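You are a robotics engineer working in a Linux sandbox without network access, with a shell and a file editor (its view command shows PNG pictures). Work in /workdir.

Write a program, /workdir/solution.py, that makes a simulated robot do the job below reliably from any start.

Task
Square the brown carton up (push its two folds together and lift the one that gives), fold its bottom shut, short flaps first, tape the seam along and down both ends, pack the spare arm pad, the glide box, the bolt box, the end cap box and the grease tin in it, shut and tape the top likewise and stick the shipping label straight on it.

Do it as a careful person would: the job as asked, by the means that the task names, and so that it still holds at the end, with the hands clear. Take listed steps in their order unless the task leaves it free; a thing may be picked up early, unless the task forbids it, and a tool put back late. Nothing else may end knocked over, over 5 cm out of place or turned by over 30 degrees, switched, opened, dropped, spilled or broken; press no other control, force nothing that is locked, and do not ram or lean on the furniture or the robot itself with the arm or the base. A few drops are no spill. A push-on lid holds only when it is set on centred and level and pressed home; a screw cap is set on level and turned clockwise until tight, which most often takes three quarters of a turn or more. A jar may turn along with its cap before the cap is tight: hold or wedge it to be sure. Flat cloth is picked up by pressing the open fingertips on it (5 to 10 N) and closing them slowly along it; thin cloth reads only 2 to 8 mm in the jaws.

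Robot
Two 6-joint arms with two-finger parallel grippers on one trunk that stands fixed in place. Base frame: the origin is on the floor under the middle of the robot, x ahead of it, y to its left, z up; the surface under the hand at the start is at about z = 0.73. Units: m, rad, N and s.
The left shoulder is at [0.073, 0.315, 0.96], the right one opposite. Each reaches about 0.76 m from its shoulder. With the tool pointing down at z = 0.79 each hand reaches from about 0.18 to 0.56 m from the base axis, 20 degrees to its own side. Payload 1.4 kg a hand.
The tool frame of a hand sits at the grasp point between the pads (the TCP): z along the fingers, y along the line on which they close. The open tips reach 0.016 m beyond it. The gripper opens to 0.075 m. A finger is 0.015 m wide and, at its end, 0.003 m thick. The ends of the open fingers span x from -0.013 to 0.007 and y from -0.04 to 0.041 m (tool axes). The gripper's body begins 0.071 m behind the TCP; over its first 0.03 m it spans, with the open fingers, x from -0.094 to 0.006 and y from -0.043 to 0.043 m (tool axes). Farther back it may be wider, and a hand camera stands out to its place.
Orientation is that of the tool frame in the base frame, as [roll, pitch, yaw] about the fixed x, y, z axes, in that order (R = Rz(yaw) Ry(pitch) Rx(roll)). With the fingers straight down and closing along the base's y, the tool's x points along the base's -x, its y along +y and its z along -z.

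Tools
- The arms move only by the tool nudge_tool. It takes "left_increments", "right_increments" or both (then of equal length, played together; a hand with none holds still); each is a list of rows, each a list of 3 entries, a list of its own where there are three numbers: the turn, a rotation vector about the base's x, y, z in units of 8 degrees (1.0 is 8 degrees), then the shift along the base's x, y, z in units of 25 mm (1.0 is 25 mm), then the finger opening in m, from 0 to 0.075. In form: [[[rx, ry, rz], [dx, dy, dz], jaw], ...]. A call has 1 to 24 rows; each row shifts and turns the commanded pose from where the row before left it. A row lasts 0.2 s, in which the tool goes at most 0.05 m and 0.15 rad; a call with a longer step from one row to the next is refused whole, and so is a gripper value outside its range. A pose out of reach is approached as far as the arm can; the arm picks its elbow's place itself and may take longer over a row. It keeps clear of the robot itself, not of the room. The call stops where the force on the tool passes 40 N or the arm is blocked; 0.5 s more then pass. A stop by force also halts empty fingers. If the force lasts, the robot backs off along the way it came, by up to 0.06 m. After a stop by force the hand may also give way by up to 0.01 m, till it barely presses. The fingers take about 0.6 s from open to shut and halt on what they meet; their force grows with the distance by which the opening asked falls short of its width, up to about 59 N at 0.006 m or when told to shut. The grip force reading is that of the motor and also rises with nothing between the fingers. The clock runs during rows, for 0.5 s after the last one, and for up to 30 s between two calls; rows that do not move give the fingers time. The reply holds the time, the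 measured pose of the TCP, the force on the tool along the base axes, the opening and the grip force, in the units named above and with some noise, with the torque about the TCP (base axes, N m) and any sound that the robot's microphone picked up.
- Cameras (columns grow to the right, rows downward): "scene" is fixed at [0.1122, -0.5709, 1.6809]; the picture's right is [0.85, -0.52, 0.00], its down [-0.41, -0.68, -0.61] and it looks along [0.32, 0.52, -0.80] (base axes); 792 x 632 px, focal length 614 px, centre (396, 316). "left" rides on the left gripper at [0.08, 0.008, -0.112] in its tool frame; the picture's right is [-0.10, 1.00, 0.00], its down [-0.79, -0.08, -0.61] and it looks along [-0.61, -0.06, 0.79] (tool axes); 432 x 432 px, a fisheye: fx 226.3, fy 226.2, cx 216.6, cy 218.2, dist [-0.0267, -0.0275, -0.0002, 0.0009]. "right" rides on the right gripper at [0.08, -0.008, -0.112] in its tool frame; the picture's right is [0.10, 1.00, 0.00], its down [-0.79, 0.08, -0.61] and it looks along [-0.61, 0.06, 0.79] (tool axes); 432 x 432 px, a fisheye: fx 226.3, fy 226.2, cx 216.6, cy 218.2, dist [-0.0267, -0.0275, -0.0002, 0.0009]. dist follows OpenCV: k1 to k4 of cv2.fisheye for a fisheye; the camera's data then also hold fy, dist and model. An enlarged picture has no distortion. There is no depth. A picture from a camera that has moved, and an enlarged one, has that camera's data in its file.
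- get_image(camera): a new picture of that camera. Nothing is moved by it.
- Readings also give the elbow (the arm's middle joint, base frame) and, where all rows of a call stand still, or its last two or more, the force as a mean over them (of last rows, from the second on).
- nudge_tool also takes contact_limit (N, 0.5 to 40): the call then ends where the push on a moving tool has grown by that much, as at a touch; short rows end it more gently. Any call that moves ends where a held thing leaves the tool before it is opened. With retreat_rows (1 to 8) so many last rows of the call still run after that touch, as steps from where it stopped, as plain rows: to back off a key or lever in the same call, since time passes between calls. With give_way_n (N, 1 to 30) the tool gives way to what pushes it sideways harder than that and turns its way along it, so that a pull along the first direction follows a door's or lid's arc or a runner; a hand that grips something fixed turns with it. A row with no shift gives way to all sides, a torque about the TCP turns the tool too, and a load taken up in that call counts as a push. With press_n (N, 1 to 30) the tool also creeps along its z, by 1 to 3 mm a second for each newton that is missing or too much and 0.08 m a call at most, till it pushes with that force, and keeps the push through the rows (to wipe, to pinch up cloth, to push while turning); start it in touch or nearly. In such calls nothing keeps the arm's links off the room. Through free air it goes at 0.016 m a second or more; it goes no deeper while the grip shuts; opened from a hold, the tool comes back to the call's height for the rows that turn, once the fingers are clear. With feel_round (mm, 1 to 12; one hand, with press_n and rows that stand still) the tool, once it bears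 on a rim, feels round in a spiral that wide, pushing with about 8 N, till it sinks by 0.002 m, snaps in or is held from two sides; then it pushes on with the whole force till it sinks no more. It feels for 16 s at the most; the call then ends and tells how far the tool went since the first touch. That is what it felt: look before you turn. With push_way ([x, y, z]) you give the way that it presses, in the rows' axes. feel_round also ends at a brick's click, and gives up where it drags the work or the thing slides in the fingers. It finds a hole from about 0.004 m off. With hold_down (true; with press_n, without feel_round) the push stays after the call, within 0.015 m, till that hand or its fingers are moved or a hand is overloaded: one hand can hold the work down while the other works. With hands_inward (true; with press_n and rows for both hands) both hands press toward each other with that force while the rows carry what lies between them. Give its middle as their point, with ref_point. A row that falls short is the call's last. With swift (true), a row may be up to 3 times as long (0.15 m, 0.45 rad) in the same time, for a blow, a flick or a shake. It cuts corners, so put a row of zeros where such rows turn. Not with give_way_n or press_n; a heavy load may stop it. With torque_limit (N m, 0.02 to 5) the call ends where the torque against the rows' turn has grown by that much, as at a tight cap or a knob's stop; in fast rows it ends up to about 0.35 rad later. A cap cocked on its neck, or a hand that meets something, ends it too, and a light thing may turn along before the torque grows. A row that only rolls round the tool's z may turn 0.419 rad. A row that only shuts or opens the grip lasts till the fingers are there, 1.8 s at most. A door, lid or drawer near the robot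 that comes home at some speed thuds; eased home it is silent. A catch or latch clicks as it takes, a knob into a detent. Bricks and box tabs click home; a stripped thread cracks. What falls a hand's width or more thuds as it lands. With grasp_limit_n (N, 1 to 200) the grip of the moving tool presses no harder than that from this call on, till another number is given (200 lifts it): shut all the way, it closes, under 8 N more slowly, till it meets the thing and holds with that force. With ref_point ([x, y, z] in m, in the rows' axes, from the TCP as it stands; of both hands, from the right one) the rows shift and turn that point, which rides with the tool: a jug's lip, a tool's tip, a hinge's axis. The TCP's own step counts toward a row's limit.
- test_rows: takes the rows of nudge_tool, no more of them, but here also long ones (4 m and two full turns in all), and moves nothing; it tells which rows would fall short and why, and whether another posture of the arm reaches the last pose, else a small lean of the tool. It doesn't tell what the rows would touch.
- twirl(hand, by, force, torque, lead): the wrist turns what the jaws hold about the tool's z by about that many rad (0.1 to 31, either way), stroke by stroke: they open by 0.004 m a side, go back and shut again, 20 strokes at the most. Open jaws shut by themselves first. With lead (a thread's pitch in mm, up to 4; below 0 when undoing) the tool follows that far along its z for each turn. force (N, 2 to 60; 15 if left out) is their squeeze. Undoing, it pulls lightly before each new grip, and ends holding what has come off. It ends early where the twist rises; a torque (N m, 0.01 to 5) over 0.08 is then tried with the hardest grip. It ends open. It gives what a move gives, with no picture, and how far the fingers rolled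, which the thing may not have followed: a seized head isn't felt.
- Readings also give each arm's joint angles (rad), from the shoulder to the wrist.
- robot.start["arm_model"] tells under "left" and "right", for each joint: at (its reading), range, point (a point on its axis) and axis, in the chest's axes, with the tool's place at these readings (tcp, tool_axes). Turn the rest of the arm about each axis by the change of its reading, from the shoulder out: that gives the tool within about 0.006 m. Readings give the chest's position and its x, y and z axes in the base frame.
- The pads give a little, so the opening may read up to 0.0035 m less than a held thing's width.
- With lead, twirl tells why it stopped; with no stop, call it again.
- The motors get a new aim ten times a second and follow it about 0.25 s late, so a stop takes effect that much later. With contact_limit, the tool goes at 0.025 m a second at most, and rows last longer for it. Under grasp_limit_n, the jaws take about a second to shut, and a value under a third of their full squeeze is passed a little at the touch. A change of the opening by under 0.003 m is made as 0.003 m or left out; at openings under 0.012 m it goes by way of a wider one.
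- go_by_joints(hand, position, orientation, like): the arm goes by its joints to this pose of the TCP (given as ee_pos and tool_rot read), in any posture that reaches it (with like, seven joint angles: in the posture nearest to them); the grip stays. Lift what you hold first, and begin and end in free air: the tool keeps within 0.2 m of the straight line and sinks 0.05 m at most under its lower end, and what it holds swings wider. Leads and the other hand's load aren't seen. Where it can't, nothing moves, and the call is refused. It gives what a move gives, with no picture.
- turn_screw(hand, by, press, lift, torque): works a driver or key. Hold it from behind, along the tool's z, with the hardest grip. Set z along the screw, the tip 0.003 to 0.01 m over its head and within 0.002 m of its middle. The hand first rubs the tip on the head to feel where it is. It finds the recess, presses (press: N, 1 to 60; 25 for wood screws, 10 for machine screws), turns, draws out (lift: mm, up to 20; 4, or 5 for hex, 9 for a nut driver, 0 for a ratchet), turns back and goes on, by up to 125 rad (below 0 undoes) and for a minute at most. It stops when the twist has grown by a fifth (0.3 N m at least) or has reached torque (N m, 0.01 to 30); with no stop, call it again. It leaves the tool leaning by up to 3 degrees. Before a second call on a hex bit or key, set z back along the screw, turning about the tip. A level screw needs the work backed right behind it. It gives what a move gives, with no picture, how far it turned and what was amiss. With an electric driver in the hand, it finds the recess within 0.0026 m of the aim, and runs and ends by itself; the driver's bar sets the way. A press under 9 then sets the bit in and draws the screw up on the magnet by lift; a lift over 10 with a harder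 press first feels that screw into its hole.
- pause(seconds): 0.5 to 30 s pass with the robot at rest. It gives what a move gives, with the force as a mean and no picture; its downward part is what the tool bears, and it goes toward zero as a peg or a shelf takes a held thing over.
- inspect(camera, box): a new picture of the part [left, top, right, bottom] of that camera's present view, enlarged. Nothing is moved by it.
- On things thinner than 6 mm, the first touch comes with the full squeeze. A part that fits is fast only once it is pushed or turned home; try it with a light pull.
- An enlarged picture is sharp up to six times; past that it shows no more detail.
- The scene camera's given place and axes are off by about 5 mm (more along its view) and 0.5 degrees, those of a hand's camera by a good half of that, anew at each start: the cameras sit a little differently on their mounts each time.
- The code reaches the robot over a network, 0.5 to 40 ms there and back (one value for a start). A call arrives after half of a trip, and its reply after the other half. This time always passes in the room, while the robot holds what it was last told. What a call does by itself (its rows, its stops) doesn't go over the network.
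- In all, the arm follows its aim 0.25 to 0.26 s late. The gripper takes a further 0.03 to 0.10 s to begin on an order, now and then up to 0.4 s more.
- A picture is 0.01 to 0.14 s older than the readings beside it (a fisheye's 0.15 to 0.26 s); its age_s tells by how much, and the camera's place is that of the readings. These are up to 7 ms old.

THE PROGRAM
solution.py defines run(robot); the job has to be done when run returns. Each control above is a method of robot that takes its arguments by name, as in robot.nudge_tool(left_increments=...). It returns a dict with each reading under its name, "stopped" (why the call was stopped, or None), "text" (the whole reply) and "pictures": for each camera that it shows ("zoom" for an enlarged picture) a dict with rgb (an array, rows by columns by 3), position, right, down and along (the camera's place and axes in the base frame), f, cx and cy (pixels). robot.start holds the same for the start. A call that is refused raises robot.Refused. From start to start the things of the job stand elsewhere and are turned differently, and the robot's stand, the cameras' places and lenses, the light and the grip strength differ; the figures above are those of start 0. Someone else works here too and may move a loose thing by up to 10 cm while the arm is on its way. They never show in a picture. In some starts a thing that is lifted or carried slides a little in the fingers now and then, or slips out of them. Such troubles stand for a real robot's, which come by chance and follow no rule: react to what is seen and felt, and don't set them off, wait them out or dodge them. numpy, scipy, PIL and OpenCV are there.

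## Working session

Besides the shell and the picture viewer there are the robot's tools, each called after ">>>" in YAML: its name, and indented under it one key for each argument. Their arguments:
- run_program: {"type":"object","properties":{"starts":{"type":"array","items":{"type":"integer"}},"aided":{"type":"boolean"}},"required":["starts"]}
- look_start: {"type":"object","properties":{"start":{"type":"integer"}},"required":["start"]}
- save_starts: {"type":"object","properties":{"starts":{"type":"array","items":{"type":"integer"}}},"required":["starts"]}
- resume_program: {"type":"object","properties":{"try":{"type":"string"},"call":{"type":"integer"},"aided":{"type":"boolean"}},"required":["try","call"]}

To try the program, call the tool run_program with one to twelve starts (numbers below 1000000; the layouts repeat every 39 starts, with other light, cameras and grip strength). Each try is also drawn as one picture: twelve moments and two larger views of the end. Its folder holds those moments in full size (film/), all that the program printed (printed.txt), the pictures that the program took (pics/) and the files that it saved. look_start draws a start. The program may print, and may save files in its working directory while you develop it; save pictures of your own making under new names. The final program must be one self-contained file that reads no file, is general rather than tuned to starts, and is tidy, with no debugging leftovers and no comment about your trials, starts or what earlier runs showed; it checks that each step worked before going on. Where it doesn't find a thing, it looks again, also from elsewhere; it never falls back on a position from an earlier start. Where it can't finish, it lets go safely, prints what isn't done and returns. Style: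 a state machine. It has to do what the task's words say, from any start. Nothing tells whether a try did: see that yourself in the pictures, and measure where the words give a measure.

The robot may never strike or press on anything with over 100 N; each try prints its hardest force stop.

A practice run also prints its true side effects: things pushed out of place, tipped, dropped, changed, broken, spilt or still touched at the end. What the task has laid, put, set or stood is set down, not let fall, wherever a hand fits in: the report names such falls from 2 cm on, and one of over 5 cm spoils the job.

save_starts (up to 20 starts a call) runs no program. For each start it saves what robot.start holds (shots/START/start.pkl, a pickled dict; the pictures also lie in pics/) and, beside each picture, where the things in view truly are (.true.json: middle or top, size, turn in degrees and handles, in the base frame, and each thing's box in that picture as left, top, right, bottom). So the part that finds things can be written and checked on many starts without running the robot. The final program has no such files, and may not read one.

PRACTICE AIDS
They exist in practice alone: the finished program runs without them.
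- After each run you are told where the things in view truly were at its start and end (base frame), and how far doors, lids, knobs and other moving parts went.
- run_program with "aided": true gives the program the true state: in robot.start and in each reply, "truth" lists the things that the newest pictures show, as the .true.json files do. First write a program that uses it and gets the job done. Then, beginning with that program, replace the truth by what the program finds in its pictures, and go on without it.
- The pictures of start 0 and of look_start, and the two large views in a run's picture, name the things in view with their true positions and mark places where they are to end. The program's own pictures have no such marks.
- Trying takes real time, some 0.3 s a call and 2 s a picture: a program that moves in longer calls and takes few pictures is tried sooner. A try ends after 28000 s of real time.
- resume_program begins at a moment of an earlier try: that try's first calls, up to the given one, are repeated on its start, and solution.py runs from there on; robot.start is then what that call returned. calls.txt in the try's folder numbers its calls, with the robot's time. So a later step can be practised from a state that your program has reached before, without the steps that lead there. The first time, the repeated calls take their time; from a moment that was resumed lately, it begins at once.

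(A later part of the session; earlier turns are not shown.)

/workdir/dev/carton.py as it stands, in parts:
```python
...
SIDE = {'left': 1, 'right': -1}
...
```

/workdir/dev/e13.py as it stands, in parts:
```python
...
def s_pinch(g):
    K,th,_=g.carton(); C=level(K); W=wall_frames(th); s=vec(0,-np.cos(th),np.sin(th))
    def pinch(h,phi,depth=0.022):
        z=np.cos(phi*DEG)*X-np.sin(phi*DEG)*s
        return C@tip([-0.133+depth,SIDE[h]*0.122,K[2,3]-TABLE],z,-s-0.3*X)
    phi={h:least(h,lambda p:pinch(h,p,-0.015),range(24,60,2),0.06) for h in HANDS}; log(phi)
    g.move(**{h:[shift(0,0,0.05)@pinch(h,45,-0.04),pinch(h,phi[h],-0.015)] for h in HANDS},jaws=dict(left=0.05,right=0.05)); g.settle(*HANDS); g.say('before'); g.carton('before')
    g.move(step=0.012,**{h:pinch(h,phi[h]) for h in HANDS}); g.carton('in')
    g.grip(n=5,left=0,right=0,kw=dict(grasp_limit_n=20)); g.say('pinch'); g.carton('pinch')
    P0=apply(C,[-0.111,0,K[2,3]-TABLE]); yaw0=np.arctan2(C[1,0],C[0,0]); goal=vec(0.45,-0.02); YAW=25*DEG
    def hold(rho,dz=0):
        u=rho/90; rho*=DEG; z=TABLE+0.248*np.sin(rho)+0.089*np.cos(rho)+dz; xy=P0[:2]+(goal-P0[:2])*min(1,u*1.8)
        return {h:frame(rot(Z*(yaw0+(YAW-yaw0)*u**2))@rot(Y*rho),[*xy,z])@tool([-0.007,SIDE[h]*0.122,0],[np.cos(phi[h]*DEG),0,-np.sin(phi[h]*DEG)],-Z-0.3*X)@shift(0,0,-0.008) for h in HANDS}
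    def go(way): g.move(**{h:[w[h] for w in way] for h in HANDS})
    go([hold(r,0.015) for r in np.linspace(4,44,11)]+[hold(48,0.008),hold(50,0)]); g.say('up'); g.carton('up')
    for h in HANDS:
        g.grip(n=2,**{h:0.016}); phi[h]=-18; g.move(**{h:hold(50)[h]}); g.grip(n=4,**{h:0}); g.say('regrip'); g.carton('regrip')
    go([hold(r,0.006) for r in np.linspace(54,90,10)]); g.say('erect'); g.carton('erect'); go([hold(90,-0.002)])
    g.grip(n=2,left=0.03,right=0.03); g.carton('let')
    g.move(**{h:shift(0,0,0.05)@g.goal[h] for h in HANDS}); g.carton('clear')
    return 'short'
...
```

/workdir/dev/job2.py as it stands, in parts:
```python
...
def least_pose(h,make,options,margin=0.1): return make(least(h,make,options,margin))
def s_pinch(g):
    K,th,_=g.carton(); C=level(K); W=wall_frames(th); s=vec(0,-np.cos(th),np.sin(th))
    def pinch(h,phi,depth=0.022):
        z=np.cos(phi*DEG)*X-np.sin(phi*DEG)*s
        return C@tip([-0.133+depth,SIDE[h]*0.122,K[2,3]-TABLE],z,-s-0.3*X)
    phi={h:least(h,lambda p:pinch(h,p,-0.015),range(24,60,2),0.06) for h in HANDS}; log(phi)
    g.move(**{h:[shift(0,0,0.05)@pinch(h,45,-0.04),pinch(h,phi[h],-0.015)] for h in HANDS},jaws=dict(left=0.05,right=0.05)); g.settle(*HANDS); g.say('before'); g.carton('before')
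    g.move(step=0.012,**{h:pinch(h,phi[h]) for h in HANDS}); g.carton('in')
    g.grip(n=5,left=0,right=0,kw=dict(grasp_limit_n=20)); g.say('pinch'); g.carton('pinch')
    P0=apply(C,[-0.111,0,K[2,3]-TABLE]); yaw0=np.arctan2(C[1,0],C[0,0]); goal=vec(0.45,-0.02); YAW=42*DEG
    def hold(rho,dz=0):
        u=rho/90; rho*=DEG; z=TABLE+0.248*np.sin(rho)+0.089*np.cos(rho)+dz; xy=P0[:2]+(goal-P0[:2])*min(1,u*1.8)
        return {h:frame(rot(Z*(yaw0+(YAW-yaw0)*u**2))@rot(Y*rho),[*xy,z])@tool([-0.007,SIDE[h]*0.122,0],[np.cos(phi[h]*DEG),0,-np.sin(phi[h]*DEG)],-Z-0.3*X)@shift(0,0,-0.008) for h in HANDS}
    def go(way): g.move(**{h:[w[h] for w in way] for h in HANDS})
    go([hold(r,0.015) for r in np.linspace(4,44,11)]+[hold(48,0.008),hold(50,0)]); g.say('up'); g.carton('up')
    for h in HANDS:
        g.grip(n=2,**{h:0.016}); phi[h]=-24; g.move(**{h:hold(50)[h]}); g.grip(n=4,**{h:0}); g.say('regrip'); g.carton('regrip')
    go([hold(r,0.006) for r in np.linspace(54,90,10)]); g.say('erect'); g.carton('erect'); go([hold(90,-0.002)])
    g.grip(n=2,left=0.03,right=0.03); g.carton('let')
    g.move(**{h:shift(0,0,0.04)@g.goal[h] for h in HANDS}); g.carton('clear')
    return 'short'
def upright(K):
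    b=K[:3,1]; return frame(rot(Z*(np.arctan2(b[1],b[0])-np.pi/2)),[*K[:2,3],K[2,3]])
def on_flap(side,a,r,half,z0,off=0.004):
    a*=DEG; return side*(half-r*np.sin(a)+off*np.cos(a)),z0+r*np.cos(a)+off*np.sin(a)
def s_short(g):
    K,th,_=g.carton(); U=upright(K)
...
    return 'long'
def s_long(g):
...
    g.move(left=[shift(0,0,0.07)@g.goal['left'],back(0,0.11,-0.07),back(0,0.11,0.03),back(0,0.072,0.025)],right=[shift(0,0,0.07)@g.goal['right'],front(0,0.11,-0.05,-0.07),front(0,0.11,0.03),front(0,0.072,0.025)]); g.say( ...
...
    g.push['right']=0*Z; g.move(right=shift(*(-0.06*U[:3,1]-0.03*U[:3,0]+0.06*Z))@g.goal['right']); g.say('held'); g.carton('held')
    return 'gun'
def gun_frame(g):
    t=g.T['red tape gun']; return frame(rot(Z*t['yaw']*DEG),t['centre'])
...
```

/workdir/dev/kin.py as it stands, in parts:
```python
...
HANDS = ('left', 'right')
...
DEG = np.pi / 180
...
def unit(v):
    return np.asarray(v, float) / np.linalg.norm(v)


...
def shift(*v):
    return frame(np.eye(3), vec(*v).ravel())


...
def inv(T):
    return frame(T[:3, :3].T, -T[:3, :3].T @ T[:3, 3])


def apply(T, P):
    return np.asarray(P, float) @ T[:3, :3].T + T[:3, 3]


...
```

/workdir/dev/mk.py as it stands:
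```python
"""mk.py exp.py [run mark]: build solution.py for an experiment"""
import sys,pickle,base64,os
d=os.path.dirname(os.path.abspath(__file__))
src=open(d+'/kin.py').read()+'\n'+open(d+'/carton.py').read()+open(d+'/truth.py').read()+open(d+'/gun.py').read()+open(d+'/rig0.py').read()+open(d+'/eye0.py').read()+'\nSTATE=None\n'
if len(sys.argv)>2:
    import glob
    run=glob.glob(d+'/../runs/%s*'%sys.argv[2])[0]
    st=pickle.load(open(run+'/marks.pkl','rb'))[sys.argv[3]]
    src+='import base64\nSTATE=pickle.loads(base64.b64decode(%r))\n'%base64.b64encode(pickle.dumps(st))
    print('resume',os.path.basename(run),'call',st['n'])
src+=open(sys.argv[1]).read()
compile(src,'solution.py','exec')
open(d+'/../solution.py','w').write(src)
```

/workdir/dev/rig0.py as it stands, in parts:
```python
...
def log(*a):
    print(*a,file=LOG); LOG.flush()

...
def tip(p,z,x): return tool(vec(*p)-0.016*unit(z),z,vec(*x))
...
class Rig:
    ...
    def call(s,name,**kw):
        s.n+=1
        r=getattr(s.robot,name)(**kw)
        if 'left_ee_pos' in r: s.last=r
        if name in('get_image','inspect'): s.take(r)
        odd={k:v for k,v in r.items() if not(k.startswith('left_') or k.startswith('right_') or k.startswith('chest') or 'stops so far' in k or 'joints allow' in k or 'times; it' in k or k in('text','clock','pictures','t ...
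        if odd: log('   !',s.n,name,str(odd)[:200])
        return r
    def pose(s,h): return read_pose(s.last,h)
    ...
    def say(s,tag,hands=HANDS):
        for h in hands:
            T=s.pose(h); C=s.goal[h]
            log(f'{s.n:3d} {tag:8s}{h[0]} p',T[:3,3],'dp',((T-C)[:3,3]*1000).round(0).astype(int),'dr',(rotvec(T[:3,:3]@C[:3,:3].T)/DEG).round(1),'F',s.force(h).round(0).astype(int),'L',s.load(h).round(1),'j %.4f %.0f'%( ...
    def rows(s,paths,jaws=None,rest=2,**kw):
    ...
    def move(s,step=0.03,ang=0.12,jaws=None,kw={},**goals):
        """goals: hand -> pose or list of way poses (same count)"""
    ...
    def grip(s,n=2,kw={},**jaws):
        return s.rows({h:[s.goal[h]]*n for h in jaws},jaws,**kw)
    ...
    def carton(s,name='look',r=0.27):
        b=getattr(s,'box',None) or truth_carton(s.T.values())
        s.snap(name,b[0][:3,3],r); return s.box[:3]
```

>>> resume_program:
  try: "034_start5"
  call: 102
  aided: true

```text
start 5: the program ran to its end; ended at 328 s after 37 calls; force stops 0; side effects: none; picture: runs/037_start5/film.png
truly, at the start (base frame, m): brown carton middle [0.44, 0.025, 0.732], turned -90.0 degrees; spare arm pad middle [0.52, 0.318, 0.754], turned 90.0 degrees; brown carton inside top [0.395, 0.025, 0.818], turned -90.0 degrees; glide box middle [0.73, 0.278, 0.761], turned 90.0 degrees; bolt box middle [0.635, 0.273, 0.757], turned 90.0 degrees; end cap box middle [0.73, 0.373, 0.759], turned 180.0 degrees; grease tin middle [0.625, 0.368, 0.757], turned 90.0 degrees; shipping label middle [0.535, -0.515, 0.817], turned -90.0 degrees; brown carton back bottom flap middle [0.346, -0.145, 0.742], turned to 0.0 degrees (shut 90.0, open 0.0); brown carton front bottom flap middle [0.346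, 0.025, 0.732], turned to 0.0 degrees (shut 90.0, open 0.0); brown carton back wall middle [0.44, -0.145, 0.742], turned to 178.0 degrees (shut 90.0, open 0.0); brown carton left bottom flap middle [0.35, 0.06, 0.739], turned to 0.0 degrees (shut 90.0, open 0.0); brown carton left wall middle [0.44, 0.06, 0.739], turned to 2.0 degrees (shut 90.0, open 0.0); brown carton back top flap middle [0.534, -0.145, 0.742], turned to 0.0 degrees (shut 90.0, open 0.0); brown carton front top flap middle [0.534, 0.025, 0.732], turned to 0.0 degrees (shut 90.0, open 0.0); brown carton left top flap middle [0.53, 0.06, 0.739], turned to 0.0 degrees (shut 90.0, open 0.0)
truly, at the end (base frame, m): brown carton middle [0.381, -0.07, 0.866], turned -61.0 degrees; spare arm pad middle [0.52, 0.318, 0.754], turned 90.0 degrees; brown carton inside top [0.456, -0.028, 0.911], turned -61.0 degrees; glide box middle [0.73, 0.278, 0.761], turned 90.0 degrees; bolt box middle [0.635, 0.273, 0.757], turned 90.0 degrees; end cap box middle [0.73, 0.373, 0.759], turned 180.0 degrees; grease tin middle [0.625, 0.368, 0.757], turned 90.0 degrees; shipping label middle [0.535, -0.515, 0.817], turned -90.0 degrees; brown carton right bottom flap middle [0.498, -0.099, 0.923], turned to 77.4 degrees (shut 90.0, open 0.0); brown carton left bottom flap middle [0.417, 0.038, 0.923], turned to 77.1 degrees (shut 90.0, open 0.0); brown carton front bottom flap middle [0.38, -0.071, 0.96], turned to -1.5 degrees (shut 90.0, open 0.0); brown carton left wall middle [0.398, 0.076, 0.866], turned to 87.8 degrees (shut 90.0, open 0.0); brown carton right wall middle [0.518, -0.137, 0.866], turned to 87.8 degrees (shut 90.0, open 0.0); brown carton back bottom flap middle [0.536, 0.01, 0.96], turned to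 -1.4 degrees (shut 90.0, open 0.0); brown carton back wall middle [0.535, 0.009, 0.866], turned to 92.2 degrees (shut 90.0, open 0.0); brown carton right top flap middle [0.517, -0.137, 0.777], turned to -0.0 degrees (shut 90.0, open 0.0)
truly, parts that move: brown carton back bottom flap turns from 90 (shut) to 0 (open) degrees: 0 at the start, -1.5 to 0 on the way, -1.4 at the end; brown carton front bottom flap turns from 90 (shut) to 0 (open) degrees: 0 at the start, -1.5 to 0 on the way, -1.5 at the end; brown carton back wall turns from 90 (shut) to 0 (open) degrees: 178 at the start, 92 to 178 on the way, 92.2 at the end; brown carton left bottom flap turns from 90 (shut) to 0 (open) degrees: 0 at the start, 0 to 127.9 on the way, 77.1 at the end; brown carton left wall turns from 90 (shut) to 0 (open) degrees: 2 at the start, 2 to 88 on the way, 87.8 at the end; brown carton back top flap turns from 90 (shut) to 0 (open) degrees: 0 at the start, 0 to 0 on the way, 0 at the end; brown carton front top flap turns from 90 (shut) to 0 (open) degrees: 0 at the start, 0 to 0 on the way, 0 at the end; brown carton left top flap turns from 90 (shut) to 0 (open) degrees: 0 at the start, 0 to 0 on the way, 0 at the end
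```

```bash
cd /workdir; dev/v 5 0.36 | sed 's/top:.*//; s/K \[.*open/open/'
```

```text
/workdir/runs/037_start5
     s01_look open 87 bot:-2/62/-2/63 
     s02_w0 open 88 bot:-2/125/-2/131 
     s03_rest open 88 bot:-1/68/-2/70 
     s04_w0 open 88 bot:-1/125/-2/130 
     s05_rest open 88 bot:-1/70/-2/73 
     s06_w0 open 88 bot:-1/126/-2/129 
     s07_rest open 88 bot:-1/72/-1/74 
     s08_w10 open 88 bot:-1/126/-1/129 
     s09_rest open 88 bot:-1/76/-1/77 
     s10_w30 open 88 bot:-1/125/-1/128 
     s11_rest open 88 bot:-1/76/-1/77 
     s12_w30 open 88 bot:-1/127/-1/127 
     s13_rest open 88 bot:-1/77/-1/77 
     s14_w60 open 88 bot:-1/127/-1/127 
     s15_rest open 88 bot:-2/77/-1/77 
     s16_rest20 open 88 bot:-2/77/-1/77 
MARK gun call 139
```

```bash
cd /workdir
python3 - <<'E'
s=open('dev/job2.py').read()
a=s.index("def s_short(g)"); b=s.index("def gun_frame(g)")
s=s[:a]+'''def on_flap(side,a,r,half,z0,off=0.004):
    a*=DEG; return side*(half-r*np.sin(a)+off*np.cos(a)),z0+r*np.cos(a)+off*np.sin(a)
def s_short(g):
    K,th,_=g.carton(); U=upright(K)
    def at(h,a,r=None,off=0.007):
        s=SIDE[h]; y,z=on_flap(s,a,r or np.interp(a,[0,60,140],[0.068,0.062,0.054]),0.12,0.047,off); lean=np.interp(a,[0,90,140],[25,25,5])*DEG
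        return least_pose(h,lambda f:U@tip([-0.015,y,z],[np.tan(f*DEG),-s*np.tan(lean),-1],-X),range(0,60,2),0.13)
    g.move(**{h:[at(h,0,0.105,0.025),at(h,0,0.068,0.022)] for h in HANDS},jaws=dict(left=0,right=0))
    g.rows({h:[at(h,a) for a in np.arange(0,166,5)] for h in HANDS}); g.say('fold'); g.call('pause',seconds=20); g.carton('held')
    g.rows({h:[at(h,a) for a in np.arange(150,69,-10)] for h in HANDS}); g.carton('rest')
    return 'long'
def s_long(g):
    K,th,_=g.carton(); U=upright(K); y=0.06
    R=lambda a:np.interp(a,[0,40,70,90],[0.072,0.066,0.066,0.066])
    def front(a,r=None,off=0.007,y=y,least=35):
        x,z=on_flap(-1,a,r or R(a),0.085,0.051,off)
        return least_pose('right',lambda f:U@tip([x,y,z],[np.tan(f*DEG),np.tan(30*DEG),-1],-X),range(least,60,2))
    def back(a,r=None,off=0.007):
        x,z=on_flap(1,a,r or R(a),0.085,0.051,off)
        return least_pose('left',lambda f:U@tip([x,y,z],[np.tan(f*DEG),-np.tan(45*DEG),-1],Y),range(0,60,2))
    g.move(left=[shift(0,0,0.07)@g.goal['left'],back(0,0.11,-0.07),back(0,0.11,0.03),back(0,0.072,0.025)],right=[shift(0,0,0.07)@g.goal['right'],front(0,0.11,-0.05,-0.07),front(0,0.11,0.03),front(0,0.072,0.025)]); g.say('before'); g.carton('before')
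    for lo,hi in ((0,30),(35,60),(65,90)):
        if hi==90: g.push['left']=g.push['right']=-4*Z
        g.rows(dict(left=[back(a) for a in range(lo,hi+1,5)],right=[front(a) for a in range(lo,hi+1,5)])); g.say('fold'); g.carton('f%d'%hi)
    g.move(right=[front(90,0.066,0.012,y),front(90,0.066,0.012,-0.03),front(90,0.066,0.004,-0.03)],step=0.015)
    g.push['left']=-2*Z; g.move(left=back(90,0.075,0.012)); g.move(left=back(90,0.085,0.012),jaws=dict(left=0.045)); g.grip(left=0.045); g.push['left']=-9*Z; g.move(left=back(90,0.085,0.004))
    g.push['right']=0*Z; g.move(right=shift(*(-0.06*U[:3,1]-0.03*U[:3,0]+0.06*Z))@g.goal['right']); g.say('held'); g.carton('held')
    return 'gun'
'''+s[b:]
s=s.replace("YAW=25*DEG","YAW=42*DEG").replace("phi[h]=-18","phi[h]=-24").replace("shift(0,0,0.05)@g.goal[h] for h in HANDS}); g.carton('clear')","shift(0,0,0.04)@g.goal[h] for h in HANDS}); g.carton('clear')")
open('dev/job2.py','w').write(s)
E
python3 dev/mk.py dev/job2.py 033 pinch
```

```text
resume 033_start5 call 59
```

>>> resume_program:
  try: "033_start5"
  call: 59
  aided: true

```text
start 5: the program ran to its end; ended at 208 s after 76 calls; force stops 0; side effects: tape gun is still touched; spares carton left bottom is still touched; spares carton front bottom is still touched; picture: runs/038_start5/film.png
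truly, at the start (base frame, m): brown carton middle [0.44, 0.025, 0.732], turned -90.0 degrees; spare arm pad middle [0.52, 0.318, 0.754], turned 90.0 degrees; brown carton inside top [0.395, 0.025, 0.818], turned -90.0 degrees; glide box middle [0.73, 0.278, 0.761], turned 90.0 degrees; bolt box middle [0.635, 0.273, 0.757], turned 90.0 degrees; end cap box middle [0.73, 0.373, 0.759], turned 180.0 degrees; grease tin middle [0.625, 0.368, 0.757], turned 90.0 degrees; shipping label middle [0.535, -0.515, 0.817], turned -90.0 degrees; brown carton back bottom flap middle [0.346, -0.145, 0.742], turned to 0.0 degrees (shut 90.0, open 0.0); brown carton front bottom flap middle [0.346, 0.025, 0.732], turned to 0.0 degrees (shut 90.0, open 0.0); brown carton back wall middle [0.44, -0.145, 0.742], turned to 178.0 degrees (shut 90.0, open 0.0); brown carton left bottom flap middle [0.35, 0.06, 0.739], turned to 0.0 degrees (shut 90.0, open 0.0); brown carton left wall middle [0.44, 0.06, 0.739], turned to 2.0 degrees (shut 90.0, open 0.0); brown carton back top flap middle [0.534, -0.145, 0.742], turned to 0.0 degrees (shut 90.0, open 0.0); brown carton front top flap middle [0.534, 0.025, 0.732], turned to 0.0 degrees (shut 90.0, open 0.0); brown carton left top flap middle [0.53, 0.06, 0.739], turned to 0.0 degrees (shut 90.0, open 0.0)
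truly, at the end (base frame, m): brown carton middle [0.494, -0.063, 0.866], turned -15.0 degrees; spare arm pad middle [0.52, 0.318, 0.754], turned 90.0 degrees; brown carton inside top [0.517, 0.021, 0.911], turned -15.0 degrees; glide box middle [0.73, 0.278, 0.761], turned 90.0 degrees; bolt box middle [0.635, 0.273, 0.757], turned 90.0 degrees; end cap box middle [0.73, 0.373, 0.759], turned 180.0 degrees; grease tin middle [0.625, 0.368, 0.757], turned 90.0 degrees; shipping label middle [0.535, -0.515, 0.817], turned -90.0 degrees; brown carton left bottom flap middle [0.441, 0.041, 0.91], turned to 94.0 degrees (shut 90.0, open 0.0); brown carton left wall middle [0.4, 0.052, 0.866], turned to 89.8 degrees (shut 90.0, open 0.0); red tape gun middle [0.452, -0.4, 0.923], turned 65.0 degrees; brown carton front bottom flap middle [0.495, -0.06, 0.96], turned to 5.0 degrees (shut 90.0, open 0.0); brown carton back bottom flap middle [0.533, 0.079, 0.952], turned to 36.7 degrees (shut 90.0, open 0.0); brown carton left top flap middle [0.4, 0.052, 0.777], turned to 0.0 degrees (shut 90.0, open 0.0); brown carton back wall middle [0.54, 0.104, 0.866], turned to 90.2 degrees (shut 90.0, open 0.0); brown carton right bottom flap middle [0.593, 0.0, 0.916], turned to 86.2 degrees (shut 90.0, open 0.0)
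truly, parts that move: brown carton back bottom flap turns from 90 (shut) to 0 (open) degrees: 0 at the start, -2.5 to 37.1 on the way, 36.7 at the end; brown carton front bottom flap turns from 90 (shut) to 0 (open) degrees: 0 at the start, -8.7 to 20.8 on the way, 5 at the end; brown carton back wall turns from 90 (shut) to 0 (open) degrees: 178 at the start, 89.7 to 178 on the way, 90.2 at the end; brown carton left bottom flap turns from 90 (shut) to 0 (open) degrees: 0 at the start, -1.7 to 138.2 on the way, 94 at the end; brown carton left wall turns from 90 (shut) to 0 (open) degrees: 2 at the start, 2 to 90.3 on the way, 89.8 at the end; brown carton back top flap turns from 90 (shut) to 0 (open) degrees: 0 at the start, 0 to 2.8 on the way, 2.8 at the end; brown carton front top flap turns from 90 (shut) to 0 (open) degrees: 0 at the start, -11.9 to 1.1 on the way, 1.1 at the end; brown carton left top flap turns from 90 (shut) to 0 (open) degrees: 0 at the start, 0 to 0 on the way, 0 at the end
```

```bash
cd /workdir; dev/v 4 0.4 's{09,1*,2*}*.png 2>/dev/null' | tail -n +22 | sed 's/top:.*//'
```

```text
     s08_erect K [ 0.452 -0.024  0.869] a[ 0.02 -0.01 -1.  ] b[-0.7   0.71 -0.02] open 85 bot:0/0/1/1 
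     s09_let K [ 0.453 -0.026  0.866] a[ 0. -0. -1.] b[-0.7   0.71 -0.  ] open 85 bot:0/-2/1/1 
   unreachable right 0 [ 0.36   0.981  0.24   1.527  0.149 -0.344]
     s10_clear K [ 0.453 -0.026  0.866] a[ 0. -0. -1.] b[-0.7   0.71 -0.  ] open 85 bot:0/-2/1/1 
MARK short call 86
     s11_look K [ 0.453 -0.026  0.866] a[ 0. -0. -1.] b[-0.7   0.71 -0.  ] open 85 bot:0/-2/1/1 
   unreachable right 0 [ 0.307  0.95   0.24   1.541  0.263 -0.348]
 90 fold    l p [0.39  0.022 0.888] dp [ 18 -13  10] dr [-3.  -3.9  0.9] F [ 8 -7  3] L [-1.7  1.3 -1.6] j 0.0000 39
 90 fold    r p [ 0.507 -0.103  0.895] dp [-4  7 16] dr [ 1.5 -1.   0.1] F [-13  -2   2] L [ 0.4 -1.4 -1.8] j 0.0000 29
     s12_held K [ 0.461 -0.03   0.866] a[ 0.  0. -1.] b[-0.72  0.7  -0.  ] open 88 bot:-1/138/1/134 
     s13_rest K [ 0.461 -0.029  0.866] a[ 0. -0. -1.] b[-0.72  0.69 -0.  ] open 88 bot:-1/84/-1/83 
MARK long call 95
     s14_look K [ 0.461 -0.029  0.866] a[ 0. -0. -1.] b[-0.72  0.69 -0.  ] open 88 bot:-1/84/-1/83 
   unreachable right 0 [ 0.297  0.987  0.42   1.558  0.548 -0.346]
 98 before  l p [0.486 0.101 1.002] dp [0 1 2] dr [0.3 0.  0.9] F [ 6 -1  3] L [ 0.3 -0.   0.1] j 0.0000 39
 98 before  r p [ 0.34  -0.077  1.001] dp [-1  0  0] dr [-0.   0.3 -0.1] F [ 1 -2  3] L [ 0.1 -0.2  0.7] j 0.0000 29
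     s15_before K [ 0.462 -0.029  0.866] a[ 0.  0. -1.] b[-0.72  0.69  0.  ] open 88 bot:-1/84/-1/81 
100 fold    l p [0.467 0.08  0.996] dp [17 18  6] dr [ 2.4 -3.2  3.5] F [10  1  4] L [-2.  -3.4 -0.7] j 0.0000 39
100 fold    r p [ 0.365 -0.051  0.987] dp [-13 -12  -4] dr [-1.8  2.8 -0.6] F [-10  -8  -3] L [ 1.4  3.  -0.5] j 0.0000 28
     s16_f30 K [ 0.475 -0.026  0.866] a[-0. -0. -1.] b[-0.77  0.64  0.  ] open 89 bot:12/84/12/82 
102 fold    l p [0.467 0.076 0.991] dp [35 33 24] dr [ 3.5 -7.8  6.8] F [8 6 7] L [-2.6 -7.5 -4.1] j 0.0000 39
102 fold    r p [ 0.371 -0.038  0.972] dp [-25 -18   4] dr [-2.9  5.7 -0.6] F [-13 -11   3] L [ 4.   6.3 -3.5] j 0.0000 29
     s17_f60 K [ 0.483 -0.02   0.866] a[-0. -0. -1.] b[-0.75  0.66 -0.  ] open 90 bot:17/84/22/82 
104 fold    l p [0.478 0.082 0.984] dp [55 48 48] dr [  4.3 -13.3  10.9] F [ 0 14 18] L [ -1.1 -11.7 -12.4] j 0.0000 39
104 fold    r p [ 0.382 -0.03   0.951] dp [-22 -19  15] dr [-2.5  4.2 -0.4] F [-6 -9 17] L [ 3.8  7.2 -8.9] j 0.0000 28
     s18_f90 K [ 0.496 -0.009  0.864] a[-0. -0. -1.] b[-0.75  0.67  0.  ] open 90 bot:21/85/27/84 
111 held    l p [0.405 0.024 0.924] dp [-5  3 -8] dr [1.5 1.6 1.1] F [-3  3 11] L [ 0.1  0.7 -7.2] j 0.0454 0
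111 held    r p [ 0.489 -0.138  0.996] dp [-3 -1  3] dr [ 0.2 -0.6 -0.1] F [-12   0  -3] L [-0.9 -0.5  0.9] j 0.0000 29
     s19_held K [0.518 0.023 0.866] a[-0. -0. -1.] b[-0.97  0.26  0.  ] open 90 bot:6/92/37/86 
MARK gun call 113
     s20_gun K [0.518 0.023 0.866] a[-0.  0. -1.] b[-0.97  0.26  0.  ] open 90 bot:6/92/37/86 
120 grip    r p [ 0.435 -0.372  0.767] dp [-3  3  0] dr [-0.4  0.3 -0.2] F [-1 -1  6] L [ 0.  -0.1  0.4] j 0.0220 52
     s21_turned K [0.518 0.021 0.866] a[-0.  0. -1.] b[-0.97  0.26  0.  ] open 90 bot:5/93/37/86 
[ 0.438 -0.41   0.771] {'name': 'red tape gun', 'centre': [0.45, -0.399, 0.771], 'size': [0.307, 0.125, 0.058], 'yaw': 66.0, 'tilt': 0, 'foot_top_z': [0.742, 0.8], 'handles': [[0.429, -0.492, 0.771]], 'at': 125}
131 grip    r p [ 0.433 -0.476  0.77 ] dp [-1 -2  3] dr [-0.  -0.2 -0.7] F [-1  0  5] L [ 0.7  0.8 -2.3] j 0.0218 52
     s22_regrip K [0.518 0.021 0.866] a[-0.  0. -1.] b[-0.97  0.26  0.  ] open 90 bot:5/94/37/86 
     s23_lifted K [0.517 0.02  0.866] a[-0.  0. -1.] b[-0.97  0.26  0.  ] open 90 bot:5/94/37/86 
MARK tape call 135
```

View /workdir/view/m.png

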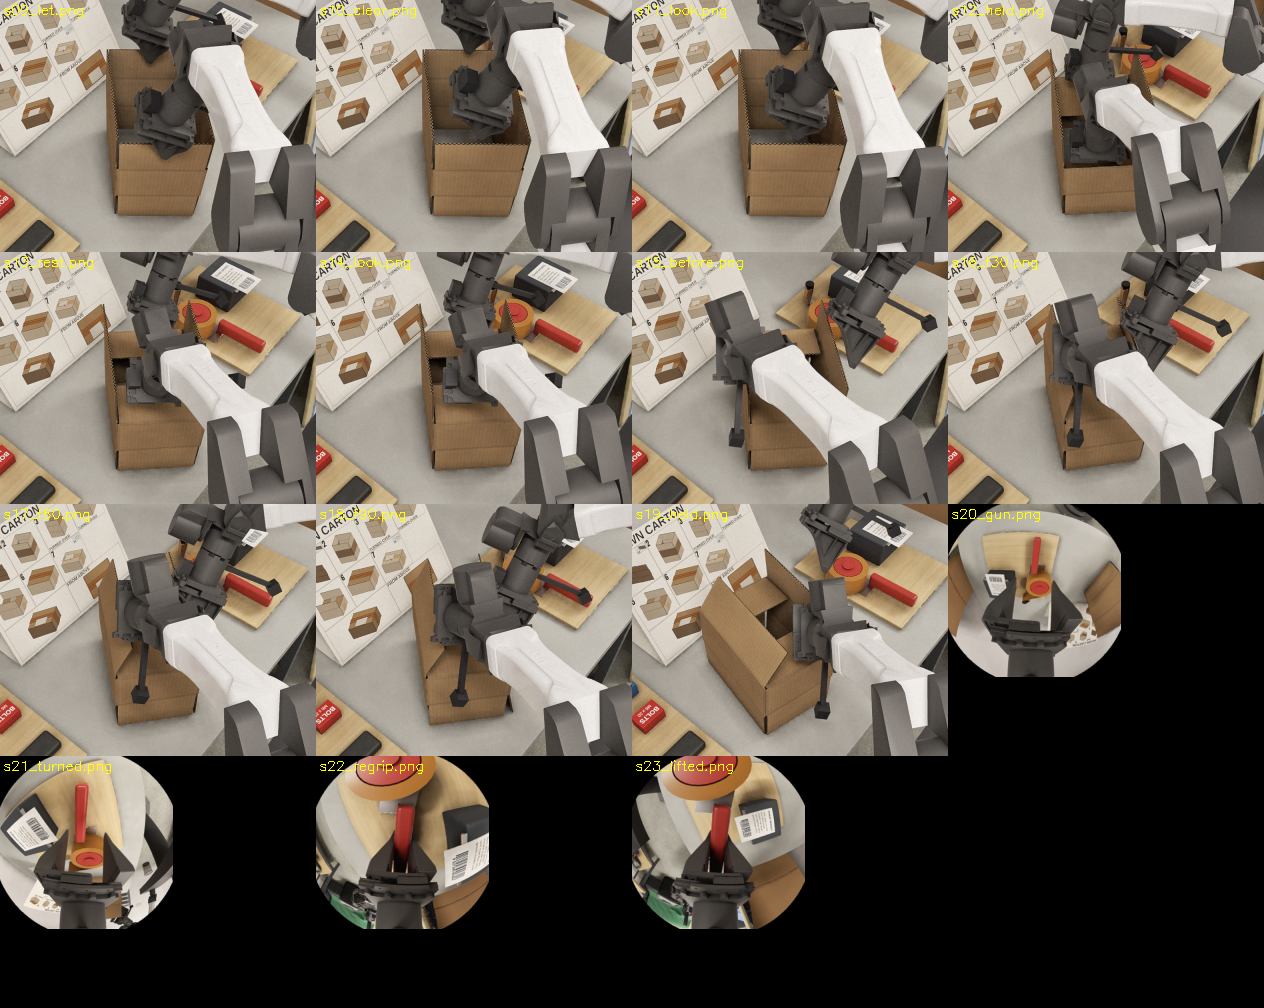

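```bash
cd /workdir
python3 - <<'E'
s=open('dev/job2.py').read()
a=s.index("    g.move(**{h:[at(h,0,0.105"); b=s.index("def s_long(g)")
s=s[:a]+'''    def implied(h):
        p=apply(inv(U)@g.pose(h),0.016*Z); d,z=0.12-SIDE[h]*p[1],p[2]-0.047
        return (np.arctan2(d,z)+np.arcsin(0.007/np.hypot(d,z)))/DEG
    g.move(**{h:[at(h,0,0.105,0.025),at(h,0,0.068,0.022)] for h in HANDS},jaws=dict(left=0,right=0))
    g.rows({h:[at(h,a) for a in np.arange(0,141,5)] for h in HANDS})
    for h in HANDS: g.push[h]=2.5*unit(SIDE[h]*U[:3,1]-0.8*Z)
    aim={h:150 for h in HANDS}
    for k in range(4):
        g.rows({h:[at(h,aim[h])]*3 for h in HANDS}); log([round(implied(h)) for h in HANDS]); g.carton('bend')
        if min(map(implied,HANDS))>147: break
        for h in HANDS: aim[h]+=np.clip(151-implied(h),0,10)
    g.say('fold'); g.call('pause',seconds=30); g.carton('held')
    for h in HANDS: g.push[h]=0*Z
    g.rows({h:[at(h,a) for a in np.arange(140,69,-10)] for h in HANDS}); g.carton('rest')
    return 'long'
'''+s[b:]
s=s.replace("g.carton('f%d'%hi)\n    g.move(right=[front(90","g.carton('f%d'%hi)\n        if g.box[2]['back',-1]<hi*0.5: return\n    g.move(right=[front(90")
open('dev/job2.py','w').write(s)
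E
python3 dev/mk.py dev/job2.py 038 short
```

```text
resume 038_start5 call 86
```

>>> resume_program:
  try: "038_start5"
  call: 86
  aided: true

```text
start 5: the program ran to its end; ended at 173 s after 23 calls; force stops 0; side effects: spares carton front bottom is still touched; spares carton back bottom is still touched; picture: runs/039_start5/film.png
truly, at the start (base frame, m): brown carton middle [0.44, 0.025, 0.732], turned -90.0 degrees; spare arm pad middle [0.52, 0.318, 0.754], turned 90.0 degrees; brown carton inside top [0.395, 0.025, 0.818], turned -90.0 degrees; glide box middle [0.73, 0.278, 0.761], turned 90.0 degrees; bolt box middle [0.635, 0.273, 0.757], turned 90.0 degrees; end cap box middle [0.73, 0.373, 0.759], turned 180.0 degrees; grease tin middle [0.625, 0.368, 0.757], turned 90.0 degrees; shipping label middle [0.535, -0.515, 0.817], turned -90.0 degrees; brown carton back bottom flap middle [0.346, -0.145, 0.742], turned to 0.0 degrees (shut 90.0, open 0.0); brown carton front bottom flap middle [0.346, 0.025, 0.732], turned to 0.0 degrees (shut 90.0, open 0.0); brown carton back wall middle [0.44, -0.145, 0.742], turned to 178.0 degrees (shut 90.0, open 0.0); brown carton left bottom flap middle [0.35, 0.06, 0.739], turned to 0.0 degrees (shut 90.0, open 0.0); brown carton left wall middle [0.44, 0.06, 0.739], turned to 2.0 degrees (shut 90.0, open 0.0); brown carton back top flap middle [0.534, -0.145, 0.742], turned to 0.0 degrees (shut 90.0, open 0.0); brown carton front top flap middle [0.534, 0.025, 0.732], turned to 0.0 degrees (shut 90.0, open 0.0); brown carton left top flap middle [0.53, 0.06, 0.739], turned to 0.0 degrees (shut 90.0, open 0.0)
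truly, at the end (base frame, m): brown carton middle [0.413, -0.087, 0.866], turned -40.0 degrees; spare arm pad middle [0.52, 0.318, 0.754], turned 90.0 degrees; glide box middle [0.73, 0.278, 0.761], turned 90.0 degrees; bolt box middle [0.635, 0.273, 0.757], turned 90.0 degrees; end cap box middle [0.73, 0.373, 0.759], turned 180.0 degrees; grease tin middle [0.625, 0.368, 0.757], turned 90.0 degrees; shipping label middle [0.535, -0.515, 0.817], turned -90.0 degrees; brown carton front bottom flap middle [0.419, -0.081, 0.959], turned to 11.6 degrees (shut 90.0, open 0.0); brown carton back bottom flap middle [0.523, 0.035, 0.959], turned to 13.1 degrees (shut 90.0, open 0.0); brown carton left bottom flap middle [0.409, 0.026, 0.909], turned to 95.5 degrees (shut 90.0, open 0.0); brown carton back wall middle [0.529, 0.042, 0.866], turned to 92.3 degrees (shut 90.0, open 0.0); brown carton left wall middle [0.377, 0.055, 0.866], turned to 87.7 degrees (shut 90.0, open 0.0); brown carton right bottom flap middle [0.533, -0.072, 0.91], turned to 94.6 degrees (shut 90.0, open 0.0); brown carton front top flap middle [0.414, -0.087, 0.773], turned to 0.6 degrees (shut 90.0, open 0.0); brown carton left top flap middle [0.377, 0.055, 0.777], turned to 0.0 degrees (shut 90.0, open 0.0); brown carton back top flap middle [0.528, 0.042, 0.773], turned to 1.0 degrees (shut 90.0, open 0.0)
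truly, parts that move: brown carton back bottom flap turns from 90 (shut) to 0 (open) degrees: 0 at the start, -1.5 to 13.1 on the way, 13.1 at the end; brown carton front bottom flap turns from 90 (shut) to 0 (open) degrees: 0 at the start, -5.1 to 11.6 on the way, 11.6 at the end; brown carton back wall turns from 90 (shut) to 0 (open) degrees: 178 at the start, 90.9 to 178 on the way, 92.3 at the end; brown carton left bottom flap turns from 90 (shut) to 0 (open) degrees: 0 at the start, -1.7 to 153.9 on the way, 95.5 at the end; brown carton left wall turns from 90 (shut) to 0 (open) degrees: 2 at the start, 2 to 89.1 on the way, 87.7 at the end; brown carton back top flap turns from 90 (shut) to 0 (open) degrees: 0 at the start, 0 to 1 on the way, 1 at the end; brown carton front top flap turns from 90 (shut) to 0 (open) degrees: 0 at the start, 0 to 0.9 on the way, 0.6 at the end; brown carton left top flap turns from 90 (shut) to 0 (open) degrees: 0 at the start, 0 to 0 on the way, 0 at the end
```

```bash
cd /workdir; dev/v 4 0.36 's{0[5-9],1*,2*}*.png 2>/dev/null' | sed 's/top:.*//'
```

```text
/workdir/runs/039_start5
     s01_look K [ 0.453 -0.026  0.866] a[ 0. -0. -1.] b[-0.7   0.71 -0.  ] open 85 bot:0/-2/1/1 
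   unreachable right 0 [ 0.307  0.95   0.24   1.541  0.263 -0.348]
[144, 150]
     s02_bend K [ 0.459 -0.028  0.866] a[-0.  0. -1.] b[-0.71  0.7   0.  ] open 88 bot:-2/139/1/138 
[144, 151]
     s03_bend K [ 0.459 -0.028  0.866] a[-0.  0. -1.] b[-0.71  0.7   0.  ] open 88 bot:-2/138/1/138 
[145, 151]
     s04_bend K [ 0.459 -0.028  0.866] a[-0.  0. -1.] b[-0.71  0.7   0.  ] open 88 bot:-1/139/1/138 
[157, 151]
     s05_bend K [ 0.459 -0.028  0.866] a[ 0.  0. -1.] b[-0.71  0.7  -0.  ] open 88 bot:-1/152/1/138 
 98 fold    l p [0.379 0.033 0.881] dp [10 -6  4] dr [-1.6 -2.4  0.7] F [ 7 -6  3] L [-2.6  2.2 -1.9] j 0.0000 39
 98 fold    r p [ 0.507 -0.104  0.894] dp [ 4 -2  9] dr [ 0.  -1.7  0. ] F [-15  -4   1] L [ 0.8 -1.  -2.7] j 0.0000 29
     s06_held K [ 0.459 -0.027  0.866] a[ 0.  0. -1.] b[-0.71  0.7   0.  ] open 88 bot:-1/154/1/138 
     s07_rest K [ 0.459 -0.028  0.866] a[ 0. -0. -1.] b[-0.71  0.71 -0.  ] open 88 bot:-2/96/-1/96 
MARK long call 103
     s08_look K [ 0.459 -0.028  0.866] a[ 0. -0. -1.] b[-0.71  0.71 -0.  ] open 88 bot:-2/96/-1/96 
   unreachable right 0 [ 0.297  0.987  0.42   1.558  0.548 -0.346]
106 before  l p [0.485 0.102 0.999] dp [ 0  1 -1] dr [0.4 0.6 1.2] F [ 5 -1  2] L [0.2 0.  0.5] j 0.0000 39
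106 before  r p [ 0.334 -0.076  1.001] dp [-3 -2  0] dr [0.2 0.4 0.1] F [ 0 -1  3] L [ 0.2  0.6 -0.3] j 0.0000 28
     s09_before K [ 0.459 -0.028  0.866] a[ 0.  0. -1.] b[-0.71  0.71  0.  ] open 88 bot:-2/96/-1/96 
108 fold    l p [0.466 0.079 0.995] dp [17 16  5] dr [ 2.3 -3.   3.4] F [10  1  3] L [-2.1 -3.  -0.4] j 0.0000 39
108 fold    r p [ 0.36  -0.048  0.987] dp [-14 -11  -4] dr [-1.7  3.  -0.2] F [-10  -8  -2] L [1.6 2.4 0.1] j 0.0000 28
     s10_f30 K [ 0.471 -0.023  0.866] a[-0. -0. -1.] b[-0.77  0.64  0.  ] open 88 bot:12/96/13/95 
```

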